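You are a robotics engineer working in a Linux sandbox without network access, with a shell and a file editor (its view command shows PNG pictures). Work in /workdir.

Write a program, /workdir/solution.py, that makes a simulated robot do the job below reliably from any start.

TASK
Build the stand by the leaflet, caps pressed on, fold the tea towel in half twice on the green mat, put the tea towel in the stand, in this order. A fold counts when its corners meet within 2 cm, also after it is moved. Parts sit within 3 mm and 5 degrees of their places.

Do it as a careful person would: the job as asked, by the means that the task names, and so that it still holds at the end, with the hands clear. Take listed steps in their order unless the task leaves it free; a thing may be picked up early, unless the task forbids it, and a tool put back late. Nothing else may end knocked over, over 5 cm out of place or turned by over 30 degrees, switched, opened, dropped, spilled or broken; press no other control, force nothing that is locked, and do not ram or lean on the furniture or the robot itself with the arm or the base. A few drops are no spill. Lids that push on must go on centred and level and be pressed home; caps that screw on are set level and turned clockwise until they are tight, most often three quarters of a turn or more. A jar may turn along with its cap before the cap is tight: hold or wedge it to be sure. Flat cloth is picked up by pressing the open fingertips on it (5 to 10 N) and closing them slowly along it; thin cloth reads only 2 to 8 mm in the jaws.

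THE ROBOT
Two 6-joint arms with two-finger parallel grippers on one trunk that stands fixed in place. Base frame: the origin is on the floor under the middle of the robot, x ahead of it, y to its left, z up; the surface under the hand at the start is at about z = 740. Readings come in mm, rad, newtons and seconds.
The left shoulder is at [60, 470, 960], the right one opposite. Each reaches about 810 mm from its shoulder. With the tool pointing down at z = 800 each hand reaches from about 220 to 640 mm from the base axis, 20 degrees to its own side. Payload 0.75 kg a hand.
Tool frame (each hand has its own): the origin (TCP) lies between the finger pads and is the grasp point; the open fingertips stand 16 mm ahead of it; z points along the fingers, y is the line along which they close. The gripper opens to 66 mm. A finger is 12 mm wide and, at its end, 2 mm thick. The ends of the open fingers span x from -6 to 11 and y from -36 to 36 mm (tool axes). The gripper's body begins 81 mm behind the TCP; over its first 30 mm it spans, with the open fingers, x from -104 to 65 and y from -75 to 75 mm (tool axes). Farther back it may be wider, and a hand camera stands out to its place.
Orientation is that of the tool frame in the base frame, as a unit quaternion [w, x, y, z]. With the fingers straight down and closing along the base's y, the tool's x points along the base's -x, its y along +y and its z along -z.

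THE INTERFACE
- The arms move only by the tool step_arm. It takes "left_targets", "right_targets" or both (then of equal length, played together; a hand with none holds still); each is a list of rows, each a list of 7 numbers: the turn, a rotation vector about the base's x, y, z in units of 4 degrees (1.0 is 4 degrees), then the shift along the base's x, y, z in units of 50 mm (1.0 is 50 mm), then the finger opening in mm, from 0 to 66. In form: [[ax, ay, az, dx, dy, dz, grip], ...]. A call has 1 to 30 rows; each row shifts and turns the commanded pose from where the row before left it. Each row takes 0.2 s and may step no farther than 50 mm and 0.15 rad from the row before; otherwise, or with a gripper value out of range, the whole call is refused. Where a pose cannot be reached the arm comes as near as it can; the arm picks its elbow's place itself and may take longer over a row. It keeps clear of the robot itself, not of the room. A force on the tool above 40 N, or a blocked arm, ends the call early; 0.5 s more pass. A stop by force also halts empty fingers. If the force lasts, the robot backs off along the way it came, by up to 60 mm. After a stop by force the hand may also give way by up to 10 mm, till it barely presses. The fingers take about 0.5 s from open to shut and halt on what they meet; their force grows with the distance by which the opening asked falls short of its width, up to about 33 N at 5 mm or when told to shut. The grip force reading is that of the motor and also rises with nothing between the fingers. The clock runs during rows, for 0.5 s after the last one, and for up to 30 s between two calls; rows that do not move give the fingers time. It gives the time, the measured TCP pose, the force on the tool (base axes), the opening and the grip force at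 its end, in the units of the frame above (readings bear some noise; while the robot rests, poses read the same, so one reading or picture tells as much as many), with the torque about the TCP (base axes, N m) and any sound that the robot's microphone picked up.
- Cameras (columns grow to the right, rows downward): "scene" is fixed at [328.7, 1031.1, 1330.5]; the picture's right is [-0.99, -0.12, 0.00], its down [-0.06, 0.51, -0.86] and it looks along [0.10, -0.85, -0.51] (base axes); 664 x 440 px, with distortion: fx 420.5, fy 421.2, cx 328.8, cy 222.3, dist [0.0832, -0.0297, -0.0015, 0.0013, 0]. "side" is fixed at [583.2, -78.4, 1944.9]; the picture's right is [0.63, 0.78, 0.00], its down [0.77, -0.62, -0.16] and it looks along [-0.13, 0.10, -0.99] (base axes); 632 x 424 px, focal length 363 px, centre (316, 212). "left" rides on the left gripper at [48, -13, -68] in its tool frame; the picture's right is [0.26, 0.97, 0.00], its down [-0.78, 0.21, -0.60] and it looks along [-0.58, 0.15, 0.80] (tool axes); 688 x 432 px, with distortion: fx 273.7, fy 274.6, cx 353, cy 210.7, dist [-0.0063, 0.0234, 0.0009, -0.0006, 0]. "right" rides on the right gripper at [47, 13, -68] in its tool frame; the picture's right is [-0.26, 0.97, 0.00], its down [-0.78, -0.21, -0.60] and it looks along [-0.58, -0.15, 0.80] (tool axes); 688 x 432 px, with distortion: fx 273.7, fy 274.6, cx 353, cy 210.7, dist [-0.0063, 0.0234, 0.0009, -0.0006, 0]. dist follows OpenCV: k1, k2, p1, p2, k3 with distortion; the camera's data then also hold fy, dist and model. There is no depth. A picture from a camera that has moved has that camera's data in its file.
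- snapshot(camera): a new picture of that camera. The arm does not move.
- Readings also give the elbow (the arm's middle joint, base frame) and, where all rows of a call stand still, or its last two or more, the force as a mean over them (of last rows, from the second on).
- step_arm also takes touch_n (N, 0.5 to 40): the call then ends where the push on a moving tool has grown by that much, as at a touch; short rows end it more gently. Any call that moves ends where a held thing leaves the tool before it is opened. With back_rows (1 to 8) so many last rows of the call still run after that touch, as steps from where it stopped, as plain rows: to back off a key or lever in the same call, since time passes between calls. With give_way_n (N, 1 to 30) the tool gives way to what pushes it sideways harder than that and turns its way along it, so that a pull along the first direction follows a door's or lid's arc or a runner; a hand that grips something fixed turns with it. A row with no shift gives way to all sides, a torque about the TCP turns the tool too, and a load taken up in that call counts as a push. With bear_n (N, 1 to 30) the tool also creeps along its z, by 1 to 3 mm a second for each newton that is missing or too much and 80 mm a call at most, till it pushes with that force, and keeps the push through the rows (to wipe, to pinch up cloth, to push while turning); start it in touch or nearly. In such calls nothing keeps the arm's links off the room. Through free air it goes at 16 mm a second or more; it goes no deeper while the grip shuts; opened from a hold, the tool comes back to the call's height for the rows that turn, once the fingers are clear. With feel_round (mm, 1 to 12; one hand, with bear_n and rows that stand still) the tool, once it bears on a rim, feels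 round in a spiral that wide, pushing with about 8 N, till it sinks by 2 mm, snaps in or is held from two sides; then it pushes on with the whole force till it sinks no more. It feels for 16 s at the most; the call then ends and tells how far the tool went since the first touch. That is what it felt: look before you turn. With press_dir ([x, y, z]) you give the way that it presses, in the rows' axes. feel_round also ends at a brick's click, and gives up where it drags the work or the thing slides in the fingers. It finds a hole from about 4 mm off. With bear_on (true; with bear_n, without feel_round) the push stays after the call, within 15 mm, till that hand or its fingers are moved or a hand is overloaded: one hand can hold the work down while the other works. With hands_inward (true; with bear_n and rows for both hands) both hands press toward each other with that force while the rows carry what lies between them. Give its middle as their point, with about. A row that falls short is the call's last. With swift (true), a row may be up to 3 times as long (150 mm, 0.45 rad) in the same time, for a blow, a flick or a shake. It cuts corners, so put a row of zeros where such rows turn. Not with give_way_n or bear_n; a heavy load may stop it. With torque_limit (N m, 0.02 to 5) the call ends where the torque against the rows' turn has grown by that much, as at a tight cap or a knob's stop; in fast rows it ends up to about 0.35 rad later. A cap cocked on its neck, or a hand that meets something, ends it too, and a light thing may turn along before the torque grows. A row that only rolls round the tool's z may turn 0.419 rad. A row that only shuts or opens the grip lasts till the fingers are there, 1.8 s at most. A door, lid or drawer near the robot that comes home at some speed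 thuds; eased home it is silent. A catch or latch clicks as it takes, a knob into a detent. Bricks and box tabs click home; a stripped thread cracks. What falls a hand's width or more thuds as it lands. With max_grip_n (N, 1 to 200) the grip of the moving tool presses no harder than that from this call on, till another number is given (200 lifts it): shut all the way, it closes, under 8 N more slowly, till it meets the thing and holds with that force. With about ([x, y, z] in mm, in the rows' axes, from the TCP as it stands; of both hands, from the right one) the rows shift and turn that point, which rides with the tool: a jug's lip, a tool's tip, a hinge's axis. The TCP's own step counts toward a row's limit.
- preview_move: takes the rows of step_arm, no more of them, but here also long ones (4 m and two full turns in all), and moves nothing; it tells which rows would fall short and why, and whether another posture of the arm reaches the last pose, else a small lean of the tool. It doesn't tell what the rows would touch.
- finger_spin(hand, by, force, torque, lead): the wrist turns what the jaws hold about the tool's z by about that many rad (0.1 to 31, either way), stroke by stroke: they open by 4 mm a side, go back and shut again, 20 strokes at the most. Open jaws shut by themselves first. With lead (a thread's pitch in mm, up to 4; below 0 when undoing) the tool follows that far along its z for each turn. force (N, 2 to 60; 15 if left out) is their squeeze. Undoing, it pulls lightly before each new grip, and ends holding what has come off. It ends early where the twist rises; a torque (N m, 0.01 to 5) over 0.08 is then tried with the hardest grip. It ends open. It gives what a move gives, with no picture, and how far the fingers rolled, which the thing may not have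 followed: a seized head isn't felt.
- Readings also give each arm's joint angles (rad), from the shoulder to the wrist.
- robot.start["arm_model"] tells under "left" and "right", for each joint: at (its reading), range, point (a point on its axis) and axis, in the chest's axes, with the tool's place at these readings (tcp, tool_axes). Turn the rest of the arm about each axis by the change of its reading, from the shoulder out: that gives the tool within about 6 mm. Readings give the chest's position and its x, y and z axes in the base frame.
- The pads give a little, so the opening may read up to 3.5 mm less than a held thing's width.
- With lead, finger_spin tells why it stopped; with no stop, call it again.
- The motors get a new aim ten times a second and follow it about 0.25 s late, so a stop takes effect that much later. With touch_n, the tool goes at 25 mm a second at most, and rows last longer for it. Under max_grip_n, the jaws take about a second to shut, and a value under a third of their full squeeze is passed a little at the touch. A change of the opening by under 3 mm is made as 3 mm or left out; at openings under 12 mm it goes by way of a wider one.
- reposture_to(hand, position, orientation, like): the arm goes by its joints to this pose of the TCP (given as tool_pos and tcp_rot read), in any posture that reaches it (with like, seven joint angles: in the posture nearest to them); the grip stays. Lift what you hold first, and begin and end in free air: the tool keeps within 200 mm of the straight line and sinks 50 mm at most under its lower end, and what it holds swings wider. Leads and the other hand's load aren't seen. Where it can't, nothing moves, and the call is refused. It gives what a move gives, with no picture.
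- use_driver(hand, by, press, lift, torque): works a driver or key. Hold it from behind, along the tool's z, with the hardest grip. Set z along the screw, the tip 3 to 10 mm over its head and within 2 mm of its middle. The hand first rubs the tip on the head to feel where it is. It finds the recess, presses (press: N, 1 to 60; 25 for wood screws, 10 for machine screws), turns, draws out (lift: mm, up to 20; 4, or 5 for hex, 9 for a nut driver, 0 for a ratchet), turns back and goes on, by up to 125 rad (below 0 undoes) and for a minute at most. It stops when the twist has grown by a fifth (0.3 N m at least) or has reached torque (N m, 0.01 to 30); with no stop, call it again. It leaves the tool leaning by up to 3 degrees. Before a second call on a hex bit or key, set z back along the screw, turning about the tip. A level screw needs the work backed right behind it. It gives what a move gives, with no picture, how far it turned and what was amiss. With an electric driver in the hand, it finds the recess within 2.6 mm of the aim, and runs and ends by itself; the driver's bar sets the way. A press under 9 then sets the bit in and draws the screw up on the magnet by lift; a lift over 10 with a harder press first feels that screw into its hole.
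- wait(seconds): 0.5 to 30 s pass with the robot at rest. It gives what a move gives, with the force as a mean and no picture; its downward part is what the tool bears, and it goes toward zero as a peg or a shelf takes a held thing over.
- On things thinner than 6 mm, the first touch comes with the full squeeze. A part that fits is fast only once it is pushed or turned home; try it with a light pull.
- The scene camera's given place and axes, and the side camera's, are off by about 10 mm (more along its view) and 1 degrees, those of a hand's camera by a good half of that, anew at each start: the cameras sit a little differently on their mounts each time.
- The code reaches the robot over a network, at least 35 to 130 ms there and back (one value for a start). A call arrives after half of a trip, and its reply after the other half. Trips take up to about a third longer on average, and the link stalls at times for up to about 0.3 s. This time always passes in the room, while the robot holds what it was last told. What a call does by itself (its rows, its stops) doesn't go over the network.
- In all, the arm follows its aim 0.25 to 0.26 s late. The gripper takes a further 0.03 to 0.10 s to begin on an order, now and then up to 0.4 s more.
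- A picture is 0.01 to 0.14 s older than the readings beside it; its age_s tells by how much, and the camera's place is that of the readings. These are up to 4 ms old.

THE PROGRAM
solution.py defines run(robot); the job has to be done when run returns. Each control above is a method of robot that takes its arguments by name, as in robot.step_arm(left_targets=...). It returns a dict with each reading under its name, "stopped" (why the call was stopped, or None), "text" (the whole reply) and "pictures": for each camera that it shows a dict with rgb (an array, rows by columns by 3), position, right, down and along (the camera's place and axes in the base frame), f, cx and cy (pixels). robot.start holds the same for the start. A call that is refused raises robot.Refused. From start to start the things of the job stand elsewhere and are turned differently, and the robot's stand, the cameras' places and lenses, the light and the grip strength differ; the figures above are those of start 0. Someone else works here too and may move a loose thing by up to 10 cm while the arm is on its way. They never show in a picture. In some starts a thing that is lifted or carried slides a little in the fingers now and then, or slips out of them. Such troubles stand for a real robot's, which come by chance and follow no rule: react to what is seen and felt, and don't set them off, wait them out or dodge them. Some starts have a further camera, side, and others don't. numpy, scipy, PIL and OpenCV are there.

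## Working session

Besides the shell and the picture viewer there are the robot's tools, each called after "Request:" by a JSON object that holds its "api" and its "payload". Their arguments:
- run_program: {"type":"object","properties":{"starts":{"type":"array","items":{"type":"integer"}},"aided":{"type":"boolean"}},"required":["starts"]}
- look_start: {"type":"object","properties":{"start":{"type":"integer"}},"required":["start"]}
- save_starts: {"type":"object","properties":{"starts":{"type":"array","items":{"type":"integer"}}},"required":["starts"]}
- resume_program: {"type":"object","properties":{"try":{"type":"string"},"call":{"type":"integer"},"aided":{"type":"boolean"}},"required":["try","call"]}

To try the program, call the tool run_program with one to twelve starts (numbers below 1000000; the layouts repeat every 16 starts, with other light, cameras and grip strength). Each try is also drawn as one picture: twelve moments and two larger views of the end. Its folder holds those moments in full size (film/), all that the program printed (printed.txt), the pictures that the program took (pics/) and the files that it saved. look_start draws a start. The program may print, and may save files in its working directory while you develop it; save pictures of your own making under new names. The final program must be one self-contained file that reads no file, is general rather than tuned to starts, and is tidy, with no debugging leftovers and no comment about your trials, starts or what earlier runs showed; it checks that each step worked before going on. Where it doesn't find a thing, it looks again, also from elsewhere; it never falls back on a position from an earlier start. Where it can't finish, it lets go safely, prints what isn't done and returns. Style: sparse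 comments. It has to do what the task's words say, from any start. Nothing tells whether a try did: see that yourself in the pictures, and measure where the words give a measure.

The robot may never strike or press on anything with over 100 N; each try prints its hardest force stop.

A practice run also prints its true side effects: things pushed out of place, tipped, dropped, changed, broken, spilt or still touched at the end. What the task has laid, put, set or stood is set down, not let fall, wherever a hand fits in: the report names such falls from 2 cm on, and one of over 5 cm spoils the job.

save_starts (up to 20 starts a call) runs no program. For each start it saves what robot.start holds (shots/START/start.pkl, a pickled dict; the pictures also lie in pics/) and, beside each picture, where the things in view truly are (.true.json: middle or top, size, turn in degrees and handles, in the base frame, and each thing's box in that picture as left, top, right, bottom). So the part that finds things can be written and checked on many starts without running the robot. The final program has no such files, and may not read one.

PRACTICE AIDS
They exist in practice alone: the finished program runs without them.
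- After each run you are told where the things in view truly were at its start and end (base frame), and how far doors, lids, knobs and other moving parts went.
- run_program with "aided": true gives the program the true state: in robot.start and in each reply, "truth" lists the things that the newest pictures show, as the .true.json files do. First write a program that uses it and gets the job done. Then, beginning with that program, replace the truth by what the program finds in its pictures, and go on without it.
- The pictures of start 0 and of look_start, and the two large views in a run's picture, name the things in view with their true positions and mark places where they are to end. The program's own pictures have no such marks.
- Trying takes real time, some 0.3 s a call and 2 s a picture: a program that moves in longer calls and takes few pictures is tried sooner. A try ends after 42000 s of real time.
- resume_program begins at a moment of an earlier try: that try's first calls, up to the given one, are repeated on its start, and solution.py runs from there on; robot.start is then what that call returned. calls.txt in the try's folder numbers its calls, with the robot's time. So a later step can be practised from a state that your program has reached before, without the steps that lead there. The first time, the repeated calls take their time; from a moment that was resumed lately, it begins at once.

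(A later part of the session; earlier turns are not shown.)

View /workdir/view/a.png

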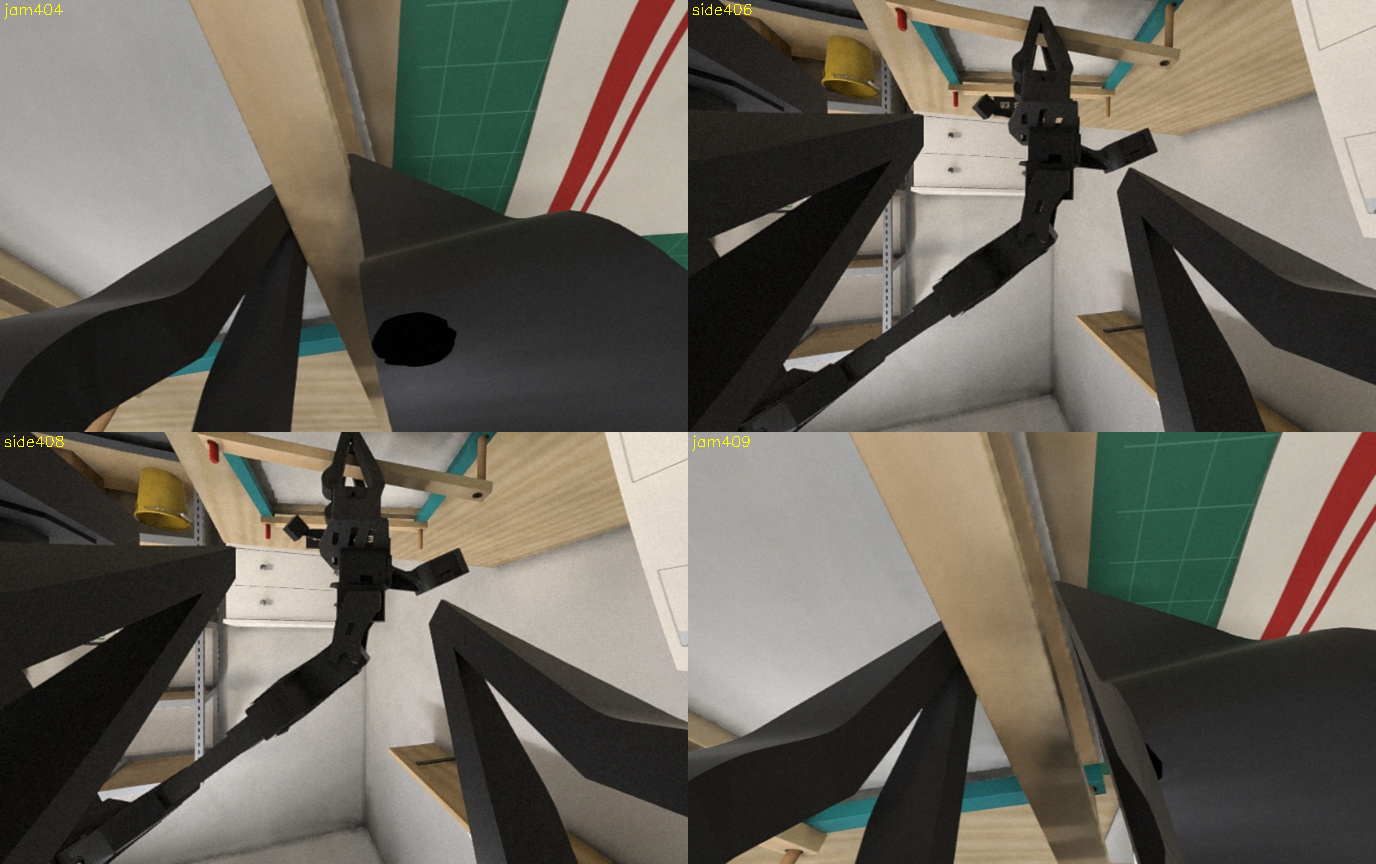

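```bash
cd /workdir
grep -h "^cal right\|^cal left" runs/*/log.txt | sort -u | tr -d '[]' | awk '{print $2,$9,$10,$11}' | sort -u | column -c 160; cd dev; cat > t44.py <<'E'
from lib import *
import re
for r in sys.argv[1:]:
    print('==',r); S=shots(r); L=open(rundir(r)+'/log.txt').read().split('\n')
    bar=None
    for i,l in enumerate(L):
        if l.startswith('TAKE right'): bar=LONG if 'long' in l else SHORT if 'short' in l else None; t=np.array(l.split('[')[1].split(']')[0].split(),float)
        m=re.match(r'\s+shot (\d+) right (ref|hover|engaged|lifted)',l)
        if not m or bar is None: continue
        s=[s for s in S if s.n==int(m[1])][0]
        hole=[float(x.split()[1]) for x in L[i+1:i+3] if 'pivot' in x][0]
        shape=Shape([bar.block])
        if m[2]=='ref':
            held=frame([t[0],0,t[2]],rx(np.pi)); p,sup=fit(shape,s.tool@held,[s],np.array([0.01,1,1,0.1,0.5,0.5])); held=inverse(s.tool)@p; zero=hole
            print(); print(m[1],bar.name[0],held[:3,3]-[t[0],0,t[2]],round(deg(held[2,0]),2),round(float(sup),2),end=' | ')
        else:
            p=search(shape,s.tool@held,[s],np.array([0,0,0,0,8,0]),400); p,sup=fit(shape,p,[s],np.array([0.01,0.01,0.5,0.01,5,0.01]))
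            d=inverse(s.tool)@p@inverse(held)
            print(m[2][0],round(hole-zero,1),round(deg(turn_of(d)[1]),1),'z',round((inverse(s.tool)@p-held)[2,3],1),round(float(sup),1),end=' | ')
    print()
E
python3 t44.py 076_start28 076_start25 076_start22
```

```text
== 076_start28

139 l [ 0.   -0.51  0.78] 0.15 0.71 | h 0.0 -0.8 z 0.6 0.7 | e -2.7 -5.0 z 0.5 0.5 | l -2.9 -5.1 z 0.4 0.4 | h -2.8 -5.8 z 0.5 0.4 | e -3.2 -5.2 z 0.5 0.5 | 
196 l [ 0.   -0.5  -0.23] 0.23 0.78 | h -0.2 -0.4 z 0.4 0.7 | e -1.2 -1.4 z 0.3 0.7 | 
238 s [ 0.   -0.5   1.06] 0.21 0.9 | h -0.3 -0.4 z 0.2 0.7 | e -0.5 -0.5 z 0.3 0.7 | 
279 s [ 0.   -0.32 -0.33] 0.08 0.85 | h -0.2 -0.3 z 0.1 0.9 | e -0.2 -1.7 z 0.2 0.7 | 
327 l [ 0.   -0.48  0.37] 0.05 0.77 | h -0.1 -1.1 z 0.5 0.7 | e -1.0 -2.2 z 0.5 0.7 | 
380 l [ 0.   -0.46  1.13] 0.21 0.82 | h 0.0 -0.2 z 0.3 0.8 | e -3.5 -6.5 z -0.1 0.4 | l -4.0 -7.9 z -0.2 0.4 | h -4.0 -8.1 z -0.2 0.4 | e -3.2 -7.4 z -0.3 0.4 | l -3.9 -7.6 z -0.3 0.4 | h -3.2 -7.5 z 0.3 0.5 | 
437 l [ 0.   -0.44  0.64] 0.09 0.81 | h 1.2 -3.6 z 0.5 0.6 | 
458 l [ 0.   -0.39  0.79] 0.33 0.81 | h -0.0 -0.3 z 0.4 0.7 | e -2.8 -6.5 z -0.1 0.4 | l -3.4 -6.8 z -0.1 0.5 | h -1.6 -6.5 z 0.3 0.3 | 
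502 l [ 0.   -0.45  1.19] 0.12 0.81 | h -0.2 -0.4 z 0.4 0.7 | e -2.9 -2.1 z 0.2 0.7 | l -3.1 -2.3 z 0.2 0.7 | h -2.4 -5.9 z 0.5 0.5 | 
548 l [-0.   -0.5   0.55] 0.26 0.82 | h -0.2 -0.4 z 0.3 0.8 | e -2.9 -6.9 z -0.1 0.4 | l -3.2 -7.5 z -0.2 0.5 | h -3.2 -7.3 z -0.1 0.5 | e -7.1 -12.1 z -0.4 0.3 | l -8.1 -12.0 z -0.4 0.4 | 
599 l [ 0.   -0.5   1.03] 0.22 0.82 | h -0.2 -0.4 z 0.3 0.8 | e -0.4 -0.2 z -0.1 0.4 | l -1.2 -1.1 z -0.2 0.4 | h -1.2 -3.0 z -0.6 0.5 | e -1.5 -1.3 z -0.5 0.5 | l -2.6 -2.4 z -0.6 0.6 | h -2.5 -2.4 z -0.5 0.5 | e -3.6 -3.6 z -0.4 0.4 | l -6.2 -9.3 z -0.4 0.4 | 
== 076_start25

142 l [0.   0.51 1.21] 0.38 0.79 | h 0.0 -0.3 z 0.4 0.6 | e 0.0 0.3 z 0.5 0.5 | 
179 l [0.   0.1  0.28] 0.12 0.35 | h 0.4 2.3 z 1.2 0.6 | e 1.7 4.1 z 0.8 0.5 | l 1.7 3.7 z 1.1 0.5 | h 1.6 3.7 z 1.0 0.5 | e 1.9 3.9 z 0.9 0.4 | 
238 s [ 0.01 -0.03  0.35] 0.48 0.43 | h -0.1 4.5 z -0.1 0.4 | e -0.5 4.9 z 0.0 0.4 | 
288 s [ 0.   -0.01  0.51] 0.34 0.4 | h -0.6 4.4 z 0.1 0.5 | 
309 s [0.01 0.71 0.5 ] 0.12 0.72 | h -0.6 -0.1 z -0.0 0.7 | 
329 s [0.   0.06 0.59] 0.37 0.48 | h -0.2 2.1 z 0.8 0.5 | e -0.3 3.0 z 0.0 0.6 | 
378 l [0.   0.44 0.73] 0.07 0.77 | h 0.0 -0.4 z 0.3 0.6 | e 0.0 -0.4 z 0.3 0.6 | 
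423 l [0.   0.46 1.39] 0.15 0.78 | h 0.0 -0.2 z 0.1 0.7 | e 0.1 -3.6 z -0.0 0.7 | l 2.2 0.4 z 0.0 0.2 | 
== 076_start22

138 l [-0.    0.19  0.01] 0.09 0.77 | h 0.1 -0.3 z 0.4 0.6 | e -0.3 -0.6 z 0.4 0.6 | 
185 l [ 0.    0.29 -0.03] -0.01 0.78 | h -0.1 0.0 z -0.0 0.9 | e 0.5 -0.1 z -0.1 0.8 | 
230 s [0.   0.21 0.18] -0.09 0.94 | h -0.2 0.0 z 0.0 0.8 | e -0.2 -0.0 z 0.0 0.7 | 
269 s [0.   0.21 0.19] -0.07 0.97 | h -0.1 0.0 z 0.0 0.9 | e -0.1 -0.0 z 0.1 0.9 | 
312 l [ 0.    0.18 -0.19] 0.08 0.78 | h 0.1 -0.5 z 0.4 0.7 | e 0.0 -0.8 z 0.4 0.6 | 
353 l [-0.    0.25 -0.37] 0.18 0.75 | h -0.1 0.0 z 0.1 0.9 | e -0.1 -0.0 z 0.1 0.9 | 
396 s [-0.    0.22  0.27] -0.14 0.96 | h -0.2 -0.1 z -0.0 0.8 | e -0.2 -0.0 z 0.1 0.7 | 
439 s [0.   0.19 0.29] -0.21 0.97 | h -0.1 -0.1 z 0.1 0.9 | e -0.2 -0.6 z 0.2 0.8 | bash: column: command not found
```

```bash
cd /workdir && grep -h "^cal right\|^cal left" runs/*/log.txt | sort -u | tr -d '[]' | awk '{printf "%s(%.0f,%.0f,%.0f) ", substr($2,1,1),$9,$10,$11}'; cd dev; cat > t45.py <<'E'
from lib import *
ims=[];lab=[]
for r,ns in (('076_start25',(179,183,238,242,288,292,423,435)),('076_start28',(437,441,458,462,475,481))):
    for s in shots(r):
        if s.tag in ('ref','hover','engaged','lifted') and any(abs(s.n-n)<=1 for n in ns): ims.append(s.rgb[270:432,340:480]); lab.append(s.tag+str(s.n))
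grid(ims,cols=7,scale=1.5,labels=lab)
E
python3 t45.py
```

```text
l(-10,-0,2) l(10,-2,-12) l(10,-2,-12) l(-1,3,-5) l(-2,-1,-6) l(-2,-1,-7) l(-2,-1,-7) l(-6,6,1) l(-10,1,2) l(-5,-2,-4) l(-5,-3,-4) l(-5,-2,-4) l(-5,-3,-4) l(-9,-2,1) l(-5,-3,-3) l(-5,-2,-3) l(-1,3,-8) l(-1,3,-8) l(-1,3,-8) l(-1,2,-7) l(-1,3,-8) l(-7,-4,4) l(5,12,-2) l(2,-2,-3) l(5,2,1) l(5,2,1) l(-4,1,3) l(5,2,1) l(5,2,1) l(1,1,-3) l(2,1,-4) l(-4,-1,2) l(-4,1,-10) l(1,-1,5) l(-5,-1,2) l(-4,-1,3) l(1,-1,6) l(1,-2,6) l(1,-1,6) l(1,-1,6) l(-4,-5,-1) l(-4,-5,-0) r(6,4,-13) r(-6,-4,4) r(-6,-4,4) r(-5,-4,4) r(-5,-4,4) r(-5,-4,5) r(-6,-3,5) r(0,-2,-0) r(0,-2,0) r(0,-2,-0) r(1,-2,0) r(-3,-1,2) r(3,-5,1) r(3,-5,1) r(-10,2,8) r(0,-1,5) r(-1,-1,6) r(4,2,-2) r(-8,-0,11) r(-0,-1,6) r(-8,-0,11) r(-8,-0,11) r(-7,-0,11) r(-8,-0,11) r(-1,-1,-8) r(-1,-1,-8) r(-2,0,4) r(-2,1,5) r(-2,1,5) r(-2,1,5) r(1,5,-0) r(9,-6,-7) r(-0,-3,-0) r(-0,-3,0) r(-2,1,5) r(1,-3,-7) r(0,5,4) r(-0,5,4) r(1,3,-7) r(0,3,-8) r(-3,5,5) r(1,3,-7) 
```

View /workdir/view/a.png

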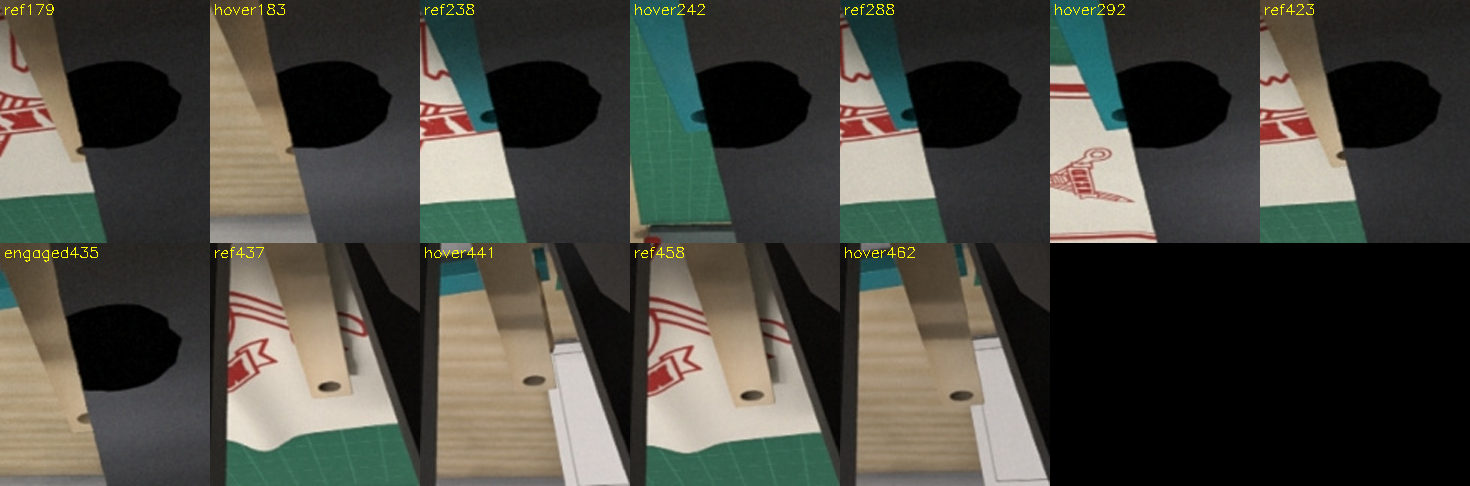

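```bash
cd /workdir/dev && cat > t46.py <<'E'
from lib import *
import re
for r in sys.argv[1:]:
    a=Arm('right',start(0)); E=[(e[1],)+x for e in records(r,'step') for x in e[2] if x[0]=='right']
    S=[(int(m[1]),m[2]) for m in re.finditer(r'shot (\d+) right (\w+)',open(rundir(r)+'/log.txt').read())]
    print('==',r)
    for (n,t),(n2,t2) in zip(S,S[1:]):
        if t in('hover','stub') and n2-n>4:
            Q=[e for e in E if e[0]==n+1]
            if not Q: continue
            _,_,aim,read,F,M,_,sl=Q[0]
            s=-np.sign([0.6,-1.2,-1.3,0.8,2.5,1.0])
            print(n,t,deg(read).round(),a.load(read)[1:3],deg(read-aim),'res',deg(read-aim-a.lag(read,s)))
E
python3 t46.py 076_start28 076_start25 076_start22 | cut -c1-170; grep -h "TAKE right" ../runs/076_start22/log.txt | cut -c1-80 | head -5
```

```text
== 076_start28
143 hover [-11.  25. 100.   0.  50. -26.] [7.79 3.42] [0.28 0.49 0.06 0.22 0.05 0.23] res [-0.05  0.2   0.15  0.07 -0.05  0.03]
158 hover [-11.  27.  97.  -2.  54. -24.] [7.95 3.43] [ 0.25  0.72 -0.18  0.11  0.04  0.3 ] res [-0.08  0.43 -0.09 -0.04 -0.06  0.1 ]
200 hover [ 17.  21. 108.  -2.  47.   5.] [7.14 3.26] [ 0.24  0.57  0.09 -0.04 -0.02  0.13] res [-0.09  0.32  0.2  -0.19 -0.12 -0.07]
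242 hover [  4.  44.  65.  -2.  68. -98.] [9.91 3.92] [ 0.4   0.16  1.03 -0.05 -0.68  0.36] res [ 0.07 -0.23  1.08 -0.2  -0.78  0.16]
283 hover [  -2.    4.  136.   -3.   38. -104.] [4.61 2.71] [-0.   -0.19  0.89 -0.34 -0.63  0.41] res [-0.33 -0.32  1.04 -0.49 -0.73  0.21]
331 hover [-12.  24. 102.  -0.  49. -25.] [7.61 3.39] [ 0.04  0.19  0.63 -0.03 -0.1   0.29] res [-0.29 -0.09  0.72 -0.18 -0.2   0.09]
384 hover [ 17.  19. 110.  -2.  46.   5.] [6.98 3.24] [ 0.1   0.05  0.5  -0.24  0.03  0.53] res [-0.23 -0.2   0.61 -0.39 -0.07  0.33]
401 hover [ 16.  21. 107.  -1.  51.   4.] [7.18 3.24] [ 0.05 -0.05  0.75  0.13 -0.14  0.32] res [-0.28 -0.3   0.86 -0.02 -0.24  0.12]
420 hover [61. 52. 62. -1. 63. 57.] [10.31  3.78] [ 0.18 -0.22  1.81 -0.08 -0.79  0.62] res [-0.15 -0.64  1.87 -0.23 -0.89  0.42]
441 hover [61. 52. 62. -1. 64. 57.] [10.33  3.79] [ 0.11 -0.06  1.37 -0.07 -0.35  0.26] res [-0.22 -0.48  1.43 -0.22 -0.45  0.06]
462 hover [ 17.  19. 111.  -2.  45.   5.] [6.92 3.19] [ 0.15 -0.17  0.95 -0.13 -0.17  0.45] res [-0.18 -0.41  1.05 -0.28 -0.27  0.25]
485 hover [60. 52. 62. -1. 64. 57.] [10.32  3.78] [ 0.1  -0.52  1.58  0.15 -0.02  0.33] res [-0.23 -0.94  1.64 -0.   -0.12  0.13]
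506 hover [ 17.  18. 111.  -2.  46.   5.] [6.85 3.22] [ 0.12 -0.39  0.89 -0.22  0.24  0.76] res [-0.21 -0.64  1.   -0.37  0.14  0.56]
531 hover [60. 52. 62. -1. 64. 57.] [10.31  3.78] [ 0.15 -0.45  1.84  0.07 -0.09  0.24] res [-0.18 -0.87  1.9  -0.08 -0.19  0.04]
552 hover [ 17.  17. 113.  -3.  45.   4.] [6.66 3.17] [ 0.29 -0.29  0.84 -0.28  0.4   1.06] res [-0.04 -0.52  0.95 -0.43  0.3   0.86]
567 hover [ 17.  19. 111.  -2.  49.   3.] [6.86 3.18] [ 0.19 -0.4   1.06 -0.26  0.04  0.82] res [-0.14 -0.65  1.17 -0.41 -0.06  0.62]
603 hover [ 17.  17. 114.  -3.  45.   3.] [6.64 3.17] [ 0.43 -0.29  0.81 -0.32  0.29  1.12] res [ 0.1  -0.52  0.92 -0.47  0.19  0.92]
624 hover [ 17.  17. 114.  -2.  46.   2.] [6.62 3.16] [ 0.33 -0.26  0.67 -0.18  0.24  0.78] res [-0.   -0.49  0.79 -0.33  0.14  0.58]
639 hover [ 17.  18. 113.  -3.  47.   2.] [6.69 3.16] [ 0.45 -0.48  1.12 -0.76 -0.03  1.29] res [ 0.12 -0.71  1.23 -0.91 -0.13  1.09]
== 076_start25
146 hover [  0.  28.  95.  -4.  51. -12.] [8.14 3.5 ] [ 0.27  0.6  -0.23  0.22 -0.07  0.14] res [-0.06  0.29 -0.15  0.07 -0.17 -0.06]
183 hover [27. 28. 96. -6. 51. 15.] [8.09 3.49] [ 0.29  0.66 -0.19  0.24 -0.03  0.32] res [-0.04  0.35 -0.11  0.09 -0.13  0.12]
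201 hover [27. 26. 98. -6. 49. 16.] [7.97 3.48] [ 0.3   0.53 -0.11  0.32  0.03  0.41] res [-0.03  0.23 -0.03  0.17 -0.07  0.21]
242 hover [ 14.  54.  47.  -5.  77. -87.] [10.71  4.06] [ 0.28  1.42 -1.11  0.29  0.87  0.27] res [-0.05  0.99 -1.08  0.14  0.77  0.07]
292 hover [61. 53. 60. -5. 64. 62.] [10.43  3.81] [-0.07  0.74 -0.17 -0.24  0.07  0.35] res [-0.4   0.31 -0.12 -0.39 -0.03  0.15]
313 hover [61. 53. 60. -5. 64. 61.] [10.41  3.8 ] [-0.24  0.68  0.05  0.02 -0.1   0.14] res [-0.57  0.26  0.11 -0.13 -0.2  -0.06]
333 hover [ 13.   9. 128.  -5.  41. -88.] [5.37 2.83] [ 0.25  0.63 -0.33  0.67  0.13  0.2 ] res [-0.08  0.47 -0.19  0.52  0.03  0.  ]
382 hover [  0.  28.  96.  -4.  51. -12.] [8.1  3.49] [-0.    0.69 -0.05  0.34 -0.18 -0.03] res [-0.33  0.38  0.03  0.19 -0.28 -0.23]
427 hover [27. 27. 97. -6. 51. 17.] [8.01 3.45] [ 0.24  0.63  0.1   0.18 -0.3   0.73] res [-0.09  0.33  0.19  0.03 -0.4   0.53]
== 076_start22
142 hover [  6.  17. 113.   4.  46. -10.] [6.72 3.19] [ 0.24  0.21  0.7   0.12 -0.69  0.34] res [-0.09 -0.02  0.81 -0.03 -0.79  0.14]
189 hover [ 35.  21. 106.   2.  49.  21.] [7.28 3.32] [ 0.37 -0.07  0.4   0.12  0.37  0.47] res [ 0.04 -0.34  0.49 -0.03  0.27  0.27]
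316 hover [  6.  17. 113.   4.  46. -10.] [6.65 3.21] [ 0.73 -0.31  0.61  0.31  0.11  1.04] res [ 0.4  -0.54  0.72  0.16  0.01  0.84]
357 hover [ 35.  21. 107.   2.  48.  21.] [7.2  3.29] [ 0.67 -0.02  0.19 -0.14  0.23  1.11] res [ 0.34 -0.28  0.29 -0.29  0.13  0.91]
400 hover [ 19.  39.  72.   4.  68. -86.] [9.52 3.83] [0.56 0.25 0.21 0.3  0.62 0.89] res [ 0.23 -0.13  0.26  0.15  0.52  0.69]
443 hover [ 24.  -0. 139.   4.  39. -81.] [4.13 2.71] [ 0.67 -0.73  0.27  0.43  0.83  1.12] res [ 0.34 -0.84  0.42  0.28  0.73  0.92]
535 stub [  2.  -4. 138.   3.  44. -16.] [3.89 2.93] [0.44 0.14 0.39 0.11 0.68 0.55] res [ 0.11  0.05  0.52 -0.04  0.58  0.35]
620 stub [  2.  -3. 138.   3.  44. -16.] [3.93 2.92] [0.2  0.19 0.42 0.26 0.7  0.56] res [-0.13  0.09  0.55  0.11  0.6   0.36]
TAKE right price board 7.0 [-0.54 -3.33 46.1 ] [-0.  0.]
TAKE right long slat 17.0 [-1.62  2.25 20.08] [-0.  0.]
TAKE right long slat 17.0 [-1.2   4.81 18.49] [-0.  0.]
TAKE right short slat 17.0 [-1.4   2.84 19.15] [-0.  0.]
TAKE right short slat 17.0 [-1.15  0.6  18.56] [-0.  0.]
```

```bash
cd /workdir/dev; grep -E "TOWEL|PEEK|TROUBLE|BAR|board" ../runs/076_start27/log.txt | head -12 | cut -c1-170; python3 - <<'E'
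from lib import *
S=shots('076_start27')
Q=[s for s in S if s.arm.name=='right' and s.tag in('survey','towel','bar')][:11]
print([(s.tag,s.n) for s in Q])
grid([s.rgb[:260] for s in Q[:9]],labels=[s.tag+str(s.n) for s in Q],cols=3,scale=0.7)
E
```

```text
TOWEL [453.   0. 741.] 10.0 0.76 home [390.    38.26 741.  ]
PEEK 59 towel [[274,176,741],[357,-210,762],[628,-169,741],[547,223,741]] gaps [273,47,0] [271,41,-21]
TOWEL [393.  36. 741.] 2.0 0.82 home [390.    38.26 741.  ]
PEEK 83 towel [[238,235,741],[273,-163,741],[541,-156,741],[515,245,741]] gaps [277,10,0] [268,7,0]
   board [ 413.73 -293.63  751.94] 0.4075194 0.63
BAR price board [ 413.73 -293.63  751.94] 100.56 0.41 1
   board [ 405.74 -296.14  750.26] 0.33980167 0.74
BAR price board [ 405.74 -296.14  750.26] 100.98 0.34 1
TROUBLE 94 a price board is not where it was | park_board measure
PEEK 95 trouble [[238,235,741],[273,-163,741],[541,-156,741],[515,245,741]] gaps [277,10,0] [268,7,0]
   board [ 413.72 -293.41  752.16] 0.4250112 0.62
BAR price board [ 413.72 -293.41  752.16] 100.56 0.43 1
[('survey', 42), ('survey', 44), ('towel', 53), ('towel', 55), ('towel', 57), ('towel', 77), ('towel', 79), ('towel', 81), ('survey', 87), ('survey', 89), ('bar', 91)]
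```

View /workdir/view/a.png

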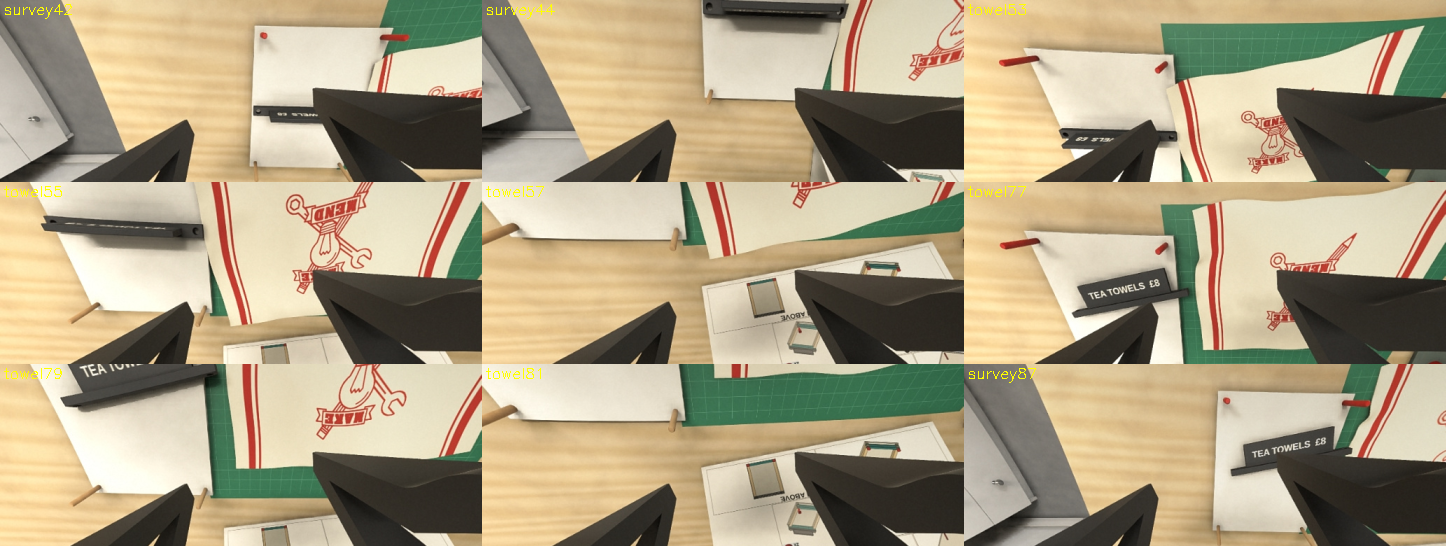

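```bash
cd /workdir && cp src/g_build.py dev/g_build_076.py && python3 - <<'E'
exec(open('dev/ed.py').read())
sub('src/b_arm.py',
("        self.aim = self.read.copy()\n", "        self.aim, self.steps = self.read.copy(), 0\n"),
('''        """Gives the arm an absolute aim; after a stop its aim is not known."""''','''        """Gives the arm an absolute aim: steps let its aim drift, and after a stop it is not known."""'''),
("        arm.aim = q\n\n    def resync", "        arm.aim, arm.steps = q, 0\n\n    def resync"),
("                arm.aim, arm.grip = path[part][-1], widths[arm][part][-1]\n","                arm.aim, arm.grip, arm.steps = path[part][-1], widths[arm][part][-1], arm.steps + 1\n"),
('''        path = [arm.goal]
        for pose in poses:
''','''        if arm.steps > 10 and arm.goal[2, 3] > TABLE + 120:
            with contextlib.suppress(self.robot.Refused):
                self.aim_at(arm, arm.aim)
        path = [arm.goal]
        for pose in poses:
'''))
between('src/b_arm.py','    def pushing(self','    def natural_heading','')
sub('src/a_geom.py',("import copy\n","import contextlib\nimport copy\n"))
between('src/f_hand.py','    def press(self',None,'''    def press(self, arm, forces, floor):
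        """Pushes straight down with each force in turn, following what gives way until the tool is down to floor."""
        bias = arm.aim - arm.reading_for(arm.goal)
        for force in forces:
            arm.goal = frame(at_height(arm.goal[:3, 3], arm.pose[2, 3]), arm.goal[:3, :3])
            if arm.goal[2, 3] < floor:
                break
            q = arm.reading_for(arm.goal)
            aim = q + bias + GIVE * arm.torques(q, -force * UP)
            stopped = self.send({arm: [(arm.aim + aim) / 2, aim, aim]})
            say('   press', force, (arm.pose - arm.goal)[:3, 3], deg(turn_of(arm.pose @ inverse(arm.goal))), arm.force)  #dev
            if stopped:
                break

    def drag(self, arm, start, end, heading):
        """Presses the open fingertips on a spot and pulls it along."""
        pitch = max(least_pitch(arm, spot, heading) for spot in (start, end))
        start, end = tip_pose(start, heading, pitch), tip_pose(end, heading, pitch)
        self.travel(arm, raised(start, 40), raised(start, 12), opening=OPEN)
        self.settle(arm, within=2)
        self.move(arm, raised(start, -3), speed=30)
        self.move_together({arm: [raised(end, -3)]}, speed=40, pressing=True)
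        self.move(arm, raised(end, 50), speed=100)
''')
between('src/e_find.py',"    angles = rad(np.arange(-10, 10, 0.04))","\n\ndef find_stand",'''    angles = rad(np.arange(-10, 10, 0.04))
    lanes = [[-np.sign(held[0, 0]) * (bar.span / 2 + x), np.sign(held[1, 1]) * y, SLAT_HEIGHT] for x in range(-9, 10) for y in range(-4, 2)]
    colours = lookup(shot.smooth * shot.arm.tint, shot.project([apply(shot.tool @ pivoted(held, angle), lanes) for angle in angles]))
    # A finger, which has no colour, may hide a part of the hole.
    shades = (colours[..., 1] * np.clip(np.ptp(colours, axis=2) / 8 - 1, 0, 1) + 15).reshape(len(angles), 19, -1)
    depth = np.minimum(shades[:, 6:13].mean(1) / np.minimum(shades[:, :4].mean(1), shades[:, 15:].mean(1)), 1).mean(1)
    say('      pivot', float(deg(angles[depth.argmin()])), float(depth.min()))  #dev
    return angles[depth.argmin()] if depth.min() < 0.9 else 0.0
''')
sub('src/g_build.py',("        self.drag({arm: (centre + 2 * ahead, centre + 2 * ahead + by)}, heading, 3)","        self.drag(arm, centre + 2 * ahead, centre + 2 * ahead + by, heading)"))
E
cd dev; cat > t44.py <<'E'
from lib import *
import re,sol
got=[]; sol.say=lambda *a: got.append(a)
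for r in sys.argv[1:]:
    print('==',r); S=shots(r); L=open(rundir(r)+'/log.txt').read().split('\n')
    bar=None
    for i,l in enumerate(L):
        if l.startswith('TAKE right'): bar=LONG if 'long' in l else SHORT if 'short' in l else None
        m=re.match(r'\s+shot (\d+) right (ref|hover|engaged|lifted)',l)
        if not m or bar is None: continue
        s=[s for s in S if s.n==int(m[1])][0]
        hole=[float(x.split()[1]) for x in L[i+1:i+3] if 'pivot' in x][0]
        if m[2]=='ref':
            t=np.array(L[i+1].split('[')[1].split(']')[0].split(),float); held=frame(t,rz(rad(float(L[i+1].split(']')[1].split()[0])))@rx(np.pi)); print(); print(m[1],bar.name[0],end=' ')
        pivot_in_hand(s,bar,held); print(m[2][0],round(hole,1),'%.2f (%.2f)'%got[-1][1:],end='|')
    print()
E
python3 t44.py 076_start28 076_start25 076_start22 | cut -c1-170
```

```text
== 076_start28

139 l r 0.1 0.12 (0.44)|h 0.2 0.12 (0.54)|e -2.6 -2.60 (0.48)|l -2.8 -2.84 (0.50)|h -2.7 -2.76 (0.53)|e -3.0 -3.12 (0.49)|
196 l r -0.2 -0.48 (0.45)|h -0.4 -0.64 (0.51)|e -1.4 -1.60 (0.47)|
238 s r 0.4 0.32 (0.43)|h 0.1 0.12 (0.44)|e -0.1 0.04 (0.37)|
279 s r -0.1 -0.36 (0.44)|h -0.2 -0.48 (0.46)|e -0.3 -0.48 (0.41)|
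327 l r -0.0 0.04 (0.45)|h -0.2 -0.08 (0.53)|e -1.0 -0.92 (0.49)|
380 l r 0.2 0.16 (0.45)|h 0.2 0.20 (0.50)|e -3.2 -3.28 (0.50)|l -3.7 -3.80 (0.52)|h -3.7 -3.84 (0.54)|e -3.0 -2.96 (0.53)|l -3.7 -3.76 (0.56)|h -2.9 -2.96 (0.53)|
437 l r -0.0 0.12 (0.44)|h 1.2 1.28 (0.54)|
458 l r 0.1 -0.08 (0.44)|h 0.0 -0.12 (0.49)|e -2.8 -2.92 (0.52)|l -3.3 -3.52 (0.52)|h -1.5 -1.64 (0.55)|
502 l r 0.5 0.32 (0.43)|h 0.4 0.20 (0.50)|e -2.4 -2.56 (0.45)|l -2.6 -2.76 (0.49)|h -1.9 -2.04 (0.51)|
548 l r -0.0 -0.16 (0.45)|h -0.2 -0.28 (0.51)|e -2.9 -3.08 (0.47)|l -3.2 -3.36 (0.52)|h -3.2 -3.32 (0.53)|e -7.1 -7.20 (0.50)|l -8.1 -8.08 (0.50)|
599 l r 0.1 0.20 (0.45)|h -0.1 -0.04 (0.48)|e -0.2 -0.16 (0.49)|l -1.1 -1.04 (0.53)|h -1.1 -1.04 (0.52)|e -1.4 -1.32 (0.50)|l -2.5 -2.40 (0.50)|h -2.4 -2.36 (0.49)|e -3.5
== 076_start25

142 l r 2.4 0.08 (0.75)|h 2.4 -7.68 (0.80)|e 2.4 -9.92 (0.72)|
179 l r -0.0 -0.00 (0.77)|h 0.3 -10.00 (0.59)|e 1.6 2.20 (0.87)|l 1.6 -9.16 (0.37)|h 1.6 -7.84 (0.40)|e 1.8 2.48 (0.84)|
238 s r 0.1 0.12 (0.64)|h 0.0 0.04 (0.68)|e -0.4 -0.36 (0.63)|
288 s r 0.4 0.56 (0.67)|h -0.2 0.40 (0.70)|
309 s r 0.1 0.24 (0.64)|h -0.5 0.16 (0.66)|
329 s r -0.1 -0.12 (0.59)|h -0.3 -0.12 (0.64)|e -0.4 -0.16 (0.60)|
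378 l r 2.1 0.16 (0.80)|h 2.1 -7.48 (0.86)|e 2.1 -10.00 (0.91)|
423 l r 2.4 0.28 (0.84)|h 2.4 -10.00 (0.70)|e 2.6 -2.76 (0.82)|l 4.6 -10.00 (1.00)|
== 076_start22

138 l r 0.1 -0.00 (0.50)|h 0.2 0.04 (0.70)|e -0.2 -0.32 (0.66)|
185 l r 0.3 0.12 (0.51)|h 0.2 -0.00 (0.66)|e 0.8 0.72 (0.61)|
230 s r 0.5 0.28 (0.52)|h 0.3 0.16 (0.43)|e 0.3 0.16 (0.37)|
269 s r 0.2 0.20 (0.50)|h 0.1 0.12 (0.41)|e 0.0 0.16 (0.37)|
312 l r 0.0 -0.08 (0.53)|h 0.1 0.04 (0.69)|e 0.1 -0.00 (0.66)|
353 l r -0.0 -0.24 (0.53)|h -0.1 -0.28 (0.66)|e -0.1 -0.32 (0.65)|
396 s r 0.4 0.32 (0.49)|h 0.2 0.16 (0.42)|e 0.2 0.16 (0.40)|
439 s r 0.4 0.40 (0.49)|h 0.2 0.24 (0.39)|e 0.2 0.28 (0.35)|
```

```bash
cd /workdir && python3 - <<'E'
exec(open('dev/ed.py').read())
between('src/e_find.py',"    colours = lookup(shot.smooth * shot.arm.tint, shot.project([apply(shot.tool @ pivoted","\n\ndef find_stand",'''    pixels = shot.project([apply(shot.tool @ pivoted(held, angle), lanes) for angle in angles])
    colours = lookup(shot.smooth * shot.arm.tint, pixels).reshape(len(angles), 19, -1, 3)
    hole, rim = colours[:, 6:13].mean(1), np.minimum(colours[:, :4].mean(1), colours[:, 15:].mean(1))
    # A finger, which has no colour, may hide a part of the hole.
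    depth = (np.maximum(rim - hole, 0)[..., 1] * (np.ptp(rim, axis=2) > 20)).mean(1) / colours[..., 1].max()
    say('      pivot', float(deg(angles[depth.argmax()])), float(depth.max()))  #dev
    return angles[depth.argmax()] if depth.max() > 0.05 else 0.0
''')
E
cd dev; python3 t44.py 076_start25 076_start22 | cut -c1-170
```

```text
== 076_start25

142 l r 2.4 0.08 (0.22)|h 2.4 -7.32 (0.12)|e 2.4 -9.84 (0.14)|
179 l r -0.0 -0.00 (0.17)|h 0.3 0.08 (0.15)|e 1.6 2.20 (0.12)|l 1.6 -8.36 (0.12)|h 1.6 -7.08 (0.11)|e 1.8 2.48 (0.15)|
238 s r 0.1 0.08 (0.19)|h 0.0 0.04 (0.30)|e -0.4 -0.28 (0.32)|
288 s r 0.4 0.52 (0.17)|h -0.2 0.28 (0.17)|
309 s r 0.1 0.20 (0.19)|h -0.5 0.08 (0.19)|
329 s r -0.1 -0.20 (0.22)|h -0.3 -0.24 (0.22)|e -0.4 -0.24 (0.21)|
378 l r 2.1 0.08 (0.13)|h 2.1 -7.52 (0.11)|e 2.1 -10.00 (0.12)|
423 l r 2.4 0.28 (0.13)|h 2.4 -9.72 (0.11)|e 2.6 -2.76 (0.18)|l 4.6 -10.00 (0.00)|
== 076_start22

138 l r 0.1 -0.00 (0.51)|h 0.2 0.04 (0.30)|e -0.2 -0.36 (0.35)|
185 l r 0.3 0.12 (0.49)|h 0.2 -0.00 (0.23)|e 0.8 0.72 (0.28)|
230 s r 0.5 0.28 (0.25)|h 0.3 0.12 (0.34)|e 0.3 0.08 (0.36)|
269 s r 0.2 0.20 (0.26)|h 0.1 0.08 (0.38)|e 0.0 0.12 (0.34)|
312 l r 0.0 -0.08 (0.48)|h 0.1 0.04 (0.32)|e 0.1 -0.00 (0.34)|
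353 l r -0.0 -0.24 (0.47)|h -0.1 -0.32 (0.26)|e -0.1 -0.36 (0.27)|
396 s r 0.4 0.32 (0.26)|h 0.2 0.12 (0.33)|e 0.2 0.12 (0.34)|
439 s r 0.4 0.40 (0.26)|h 0.2 0.24 (0.38)|e 0.2 0.20 (0.40)|
```

```bash
cd /workdir && python3 - <<'E'
exec(open('dev/ed.py').read())
sub('src/e_find.py',("for y in range(-4, 2)]","for y in (-7, -4, -3, -2, -1, 0, 1)]"),
("    lanes = [[-np.sign(held[0, 0]) * (bar.span / 2 + x), np.sign(held[1, 1]) * y, SLAT_HEIGHT] for x","    lanes = [[-np.sign(held[0, 0]) * (bar.span / 2 + x), np.sign(held[1, 1]) * y, SLAT_HEIGHT]\n             for x"),
("    hole, rim = colours[:, 6:13].mean(1), np.minimum(colours[:, :4].mean(1), colours[:, 15:].mean(1))\n","    hole = colours[:, 6:13].mean(1)\n    rim = np.minimum(np.minimum(colours[:, :4].mean(1), colours[:, 15:].mean(1)), hole[:, :1])\n"),
("depth.max() > 0.05","depth.max() > 0.04"))
E
cd dev; python3 t44.py 076_start25 076_start22 | cut -c1-170
```

```text
== 076_start25

142 l r 2.4 0.04 (0.18)|h 2.4 0.20 (0.10)|e 2.4 0.76 (0.09)|
179 l r -0.0 -0.00 (0.15)|h 0.3 0.08 (0.12)|e 1.6 2.20 (0.10)|l 1.6 2.28 (0.08)|h 1.6 2.32 (0.07)|e 1.8 2.48 (0.12)|
238 s r 0.1 0.08 (0.16)|h 0.0 0.04 (0.26)|e -0.4 -0.28 (0.27)|
288 s r 0.4 0.52 (0.15)|h -0.2 0.28 (0.15)|
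309 s r 0.1 0.20 (0.16)|h -0.5 0.08 (0.17)|
329 s r -0.1 -0.32 (0.18)|h -0.3 -0.24 (0.19)|e -0.4 -0.04 (0.16)|
378 l r 2.1 0.08 (0.12)|h 2.1 0.12 (0.07)|e 2.1 0.20 (0.08)|
423 l r 2.4 0.28 (0.11)|h 2.4 0.28 (0.09)|e 2.6 -2.76 (0.15)|l 4.6 -10.00 (0.00)|
== 076_start22

138 l r 0.1 -0.00 (0.43)|h 0.2 0.08 (0.20)|e -0.2 -0.24 (0.25)|
185 l r 0.3 0.12 (0.42)|h 0.2 -0.00 (0.20)|e 0.8 0.72 (0.24)|
230 s r 0.5 0.28 (0.21)|h 0.3 0.12 (0.29)|e 0.3 0.08 (0.30)|
269 s r 0.2 0.20 (0.22)|h 0.1 0.08 (0.32)|e 0.0 0.12 (0.29)|
312 l r 0.0 -0.08 (0.41)|h 0.1 0.08 (0.24)|e 0.1 0.08 (0.27)|
353 l r -0.0 -0.24 (0.41)|h -0.1 -0.24 (0.21)|e -0.1 -0.28 (0.22)|
396 s r 0.4 0.32 (0.22)|h 0.2 0.12 (0.28)|e 0.2 0.12 (0.29)|
439 s r 0.4 0.40 (0.22)|h 0.2 0.24 (0.33)|e 0.2 0.20 (0.35)|
```

```bash
cd /workdir && python3 - <<'E'
exec(open('dev/ed.py').read())
between('src/g_build.py','PECKS = ','\n\ndef spine','PECKS = np.array([[0, 0, 0], [0, 0, 0], [-2, 0, 0], [2, 0, 0], [0, 2, 0], [0, -2, 0]])\n')
between('src/g_build.py','    def mount(self','    def add(self','''    def wiggle(self, arm, held, depth, bias):
        """Sinks by depth while the ends of the held bar wander, so that each hole passes over its dowel."""
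        start, rows = arm.goal, []
        for k in range(1, 49):
            wrist = frame(-HAND * UP, spin(held[:3, 1] * rad(0.65) * np.sin(np.pi * k / 12))) @ frame(HAND * UP)
            swing = held @ frame(axes=rz(rad(1.3) * np.sin(np.pi * k / 4))) @ inverse(held)
            rows.append(arm.reading_for(raised(start, -depth * k / 48) @ wrist @ swing) + bias)
        arm.goal = raised(start, -depth)
        return self.send({arm: rows})

    def mount(self, bar, spot, held, zero):
        """Threads the held bar on its two dowels and lowers it to its place; False if it is still in the hand."""
        arm, first, ends = self.right, held, bar.holes * [1, 1, 0]
        tool = self.stand @ spot @ inverse(held)
        if bar is not BOARD and tool[:3, 0] @ toward(handy(arm, tool[:3, 3], heading_of(tool))) > 0:
            spot = spot @ HALF_TURN
        tops = np.where(apply(spot, ends)[:, 0] > 0, WOOD_TOP, RED_TOP)
        # The end over the taller dowel goes on first.
        entry = frame([0, 0, tops.max() - np.ptp(tops) / 4 - spot[2, 3]], ry((tops[0] - tops[1]) / 2 / bar.span))

        def in_hand(tag):
            return pivoted(first, pivot_in_hand(self.shoot(arm, tag), bar, first) - zero)

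        def heights():
            return apply(inverse(self.stand) @ arm.pose @ held, ends)[:, 2]

        for attempt in range(3):
            if attempt or not self.stand_stays(bar, held):
                self.measure_stand(bar, held)
            place = self.stand @ spot
            place = shifted(place, rz(arm.natural_heading(place[:3, 3])) @ PECKS[self.misses % len(PECKS)])
            if self.trials: wrong = self.trials.pop(0); place = self.stand @ shifted(spot, [*wrong[:2], 0]) @ frame(axes=rz(rad(wrong[2]))); say('TRIAL', wrong)  #dev
            aim = place @ entry @ inverse(held)
            self.travel(arm, raised(aim, 20), height=BASE + WOOD_TOP + 20 + held[2, 3])
            bias = self.home_in(arm, raised(aim, 6), within=0.55)
            if norm(turn_of(in_hand('hover') @ inverse(held))) > rad(0.8 if bar is BOARD else 0.45):
                say('SLID')  #dev
                self.move(arm, raised(aim, 25))
                return False
            reached = arm.goal @ held @ inverse(entry)
            at = (apply(inverse(self.stand) @ arm.pose @ held, ends) - apply(spot @ entry, ends)).ravel()  #dev
            stopped = self.wiggle(arm, held, (heights() - tops).max() + 6.5, bias)
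            if not stopped and heights().mean() > tops.mean() - 4.5:
                self.press(arm, [6, 10], arm.pose[2, 3] - (heights() - tops).max() - 4)
            held = in_hand('engaged')
            say('PECK', bar.name, self.misses, heights() - tops, at, (apply(inverse(self.stand) @ arm.pose @ held, ends) - apply(spot @ entry, ends))[:, :2].ravel(), arm.force)  #dev
            if self.trials: stopped = True  #dev
            if not stopped and (heights() < tops - 2.5).all():
                seat = frame(at_height(reached[:3, 3], place[2, 3]), rz(bearing(reached[:, 0]))) @ inverse(held)
                self.sink(arm, [raised(seat, max(tops.mean() - spot[2, 3] - 22, 2)), raised(seat, -2)], bias, 3.0)
                if heights().mean() > spot[2, 3] + 2:
                    self.press(arm, [6, 10], seat[2, 3] + 1)
                say('SEAT', heights() - spot[2, 3], arm.force, (inverse(self.stand @ spot) @ arm.pose @ held)[:3, 3])  #dev
                seated = heights().mean() < spot[2, 3] + 4
                self.let_go(arm)
                if not seated:
                    raise Trouble(f'a {bar.name} sticks on its dowels')
                return True
            self.misses += 1
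            self.move(arm, raised(arm.goal, CARRY[arm.name] + held[2, 3] - arm.goal[2, 3]), speed=60)
            held = in_hand('lifted')
            if norm(turn_of(held @ inverse(first))) > rad(5):
                break
        return False

''')
sub('src/g_build.py',("        self.troubled = False\n","        self.troubled = False\n        self.trials = []  #dev\n"),
("        arm.goal = aim\n        say('   touch'","        say('   touch'"))
E
cat > dev/e38.py <<'E'
def run(robot):
    try:
        job = restored(Job, robot, 76, 355)
        for arm in job.arms: job.aim_at(arm, arm.aim)
        job.trials = [(0, 0, 0), (2, 0, 0), (-2, 0, 0), (0, 2, 0), (0, -2, 0), (0, 0, 0.8), (0, 0, -0.8), (0, 0, 0), (3.5, 0, 0), (-3.5, 0, 0), (1.5, 1.5, 0), (-1.5, -1.5, 0), (0, 0, 0)]
        job.work(job.steps()[8:-3])
    except Exception:
        say(traceback.format_exc())
E
sed -i 's/^def restored(cls, robot, run, call):/def restored(cls, robot, run, call):/' dev/devtools.py; python3 dev/build.py dev/devtools.py dev/e38.py
```

```text
(no output)
```

Request:
{"api": "resume_program", "payload": {"try": "076_start28", "call": 355}}

```text
start 28: the program ran to its end; ended at 1281 s after 416 calls; force stops 0; side effects: none; picture: runs/078_start28/film.png
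truly, at the start (base frame, mm): stand middle [481.0, -457.0, 779.0], turned -79.0 degrees; long slat middle [315.0, 302.0, 745.0], turned 96.0 degrees; long slat middle [391.0, 348.0, 754.0], turned -82.0 degrees; long slat middle [434.0, 354.0, 754.0], turned -82.0 degrees; long slat middle [476.0, 360.0, 754.0], turned -82.0 degrees; short slat middle [513.0, 406.0, 754.0], turned -82.0 degrees; short slat middle [555.0, 412.0, 754.0], turned -82.0 degrees; short slat middle [597.0, 418.0, 754.0], turned -82.0 degrees; short slat middle [680.0, 393.0, 751.0], turned -69.0 degrees; price board middle [481.0, -457.0, 778.0], turned -79.0 degrees; dowel cap middle [575.0, 238.0, 758.0], turned -51.0 degrees; dowel cap middle [651.0, 239.0, 758.0], turned 46.0 degrees; tea towel middle [481.0, -37.0, 741.0], its own corners [[408.0, 201.0, 757.0], [288.0, -178.0, 741.0], [550.0, -270.0, 741.0], [668.0, 111.0, 741.0]], 100% lying open; green mat top [485.0, -70.0, 740.0], turned -90.0 degrees; stand top [481.0, -457.0, 752.0], turned -79.0 degrees; slat board middle [497.0, 363.0, 744.0], turned -82.0 degrees
truly, at the end (base frame, mm): stand middle [333.0, -131.0, 779.0], turned -101.0 degrees; long slat middle [313.0, -228.0, 757.0], turned 169.0 degrees; long slat middle [352.0, -33.0, 758.0], turned -11.0 degrees; long slat middle [313.0, -229.0, 779.0], turned -11.0 degrees; long slat middle [353.0, 3.0, 763.0], turned 5.0 degrees; short slat middle [459.0, -156.0, 770.0], turned 79.0 degrees; short slat middle [205.0, -105.0, 767.0], turned 79.0 degrees; short slat middle [597.0, 418.0, 754.0], turned -82.0 degrees; short slat middle [680.0, 393.0, 751.0], turned -69.0 degrees; price board middle [516.0, -644.0, 766.0], turned -170.0 degrees; dowel cap middle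 [575.0, 238.0, 758.0], turned -51.0 degrees; dowel cap middle [651.0, 239.0, 758.0], turned 46.0 degrees; tea towel middle [405.0, -47.0, 740.0], its own corners [[279.0, 156.0, 725.0], [259.0, -228.0, 733.0], [532.0, -251.0, 741.0], [542.0, 144.0, 741.0]], 100% lying open; green mat top [485.0, -70.0, 740.0], turned -90.0 degrees; stand top [333.0, -131.0, 752.0], turned -101.0 degrees; slat board middle [497.0, 363.0, 744.0], turned -82.0 degrees
Stopped at part 6 of the stand: a long slat is not where it was. Not done: part 6 of the stand, part 7 of the stand, part 8 of the stand, part 9 of the stand, cap 1, cap 2.
```

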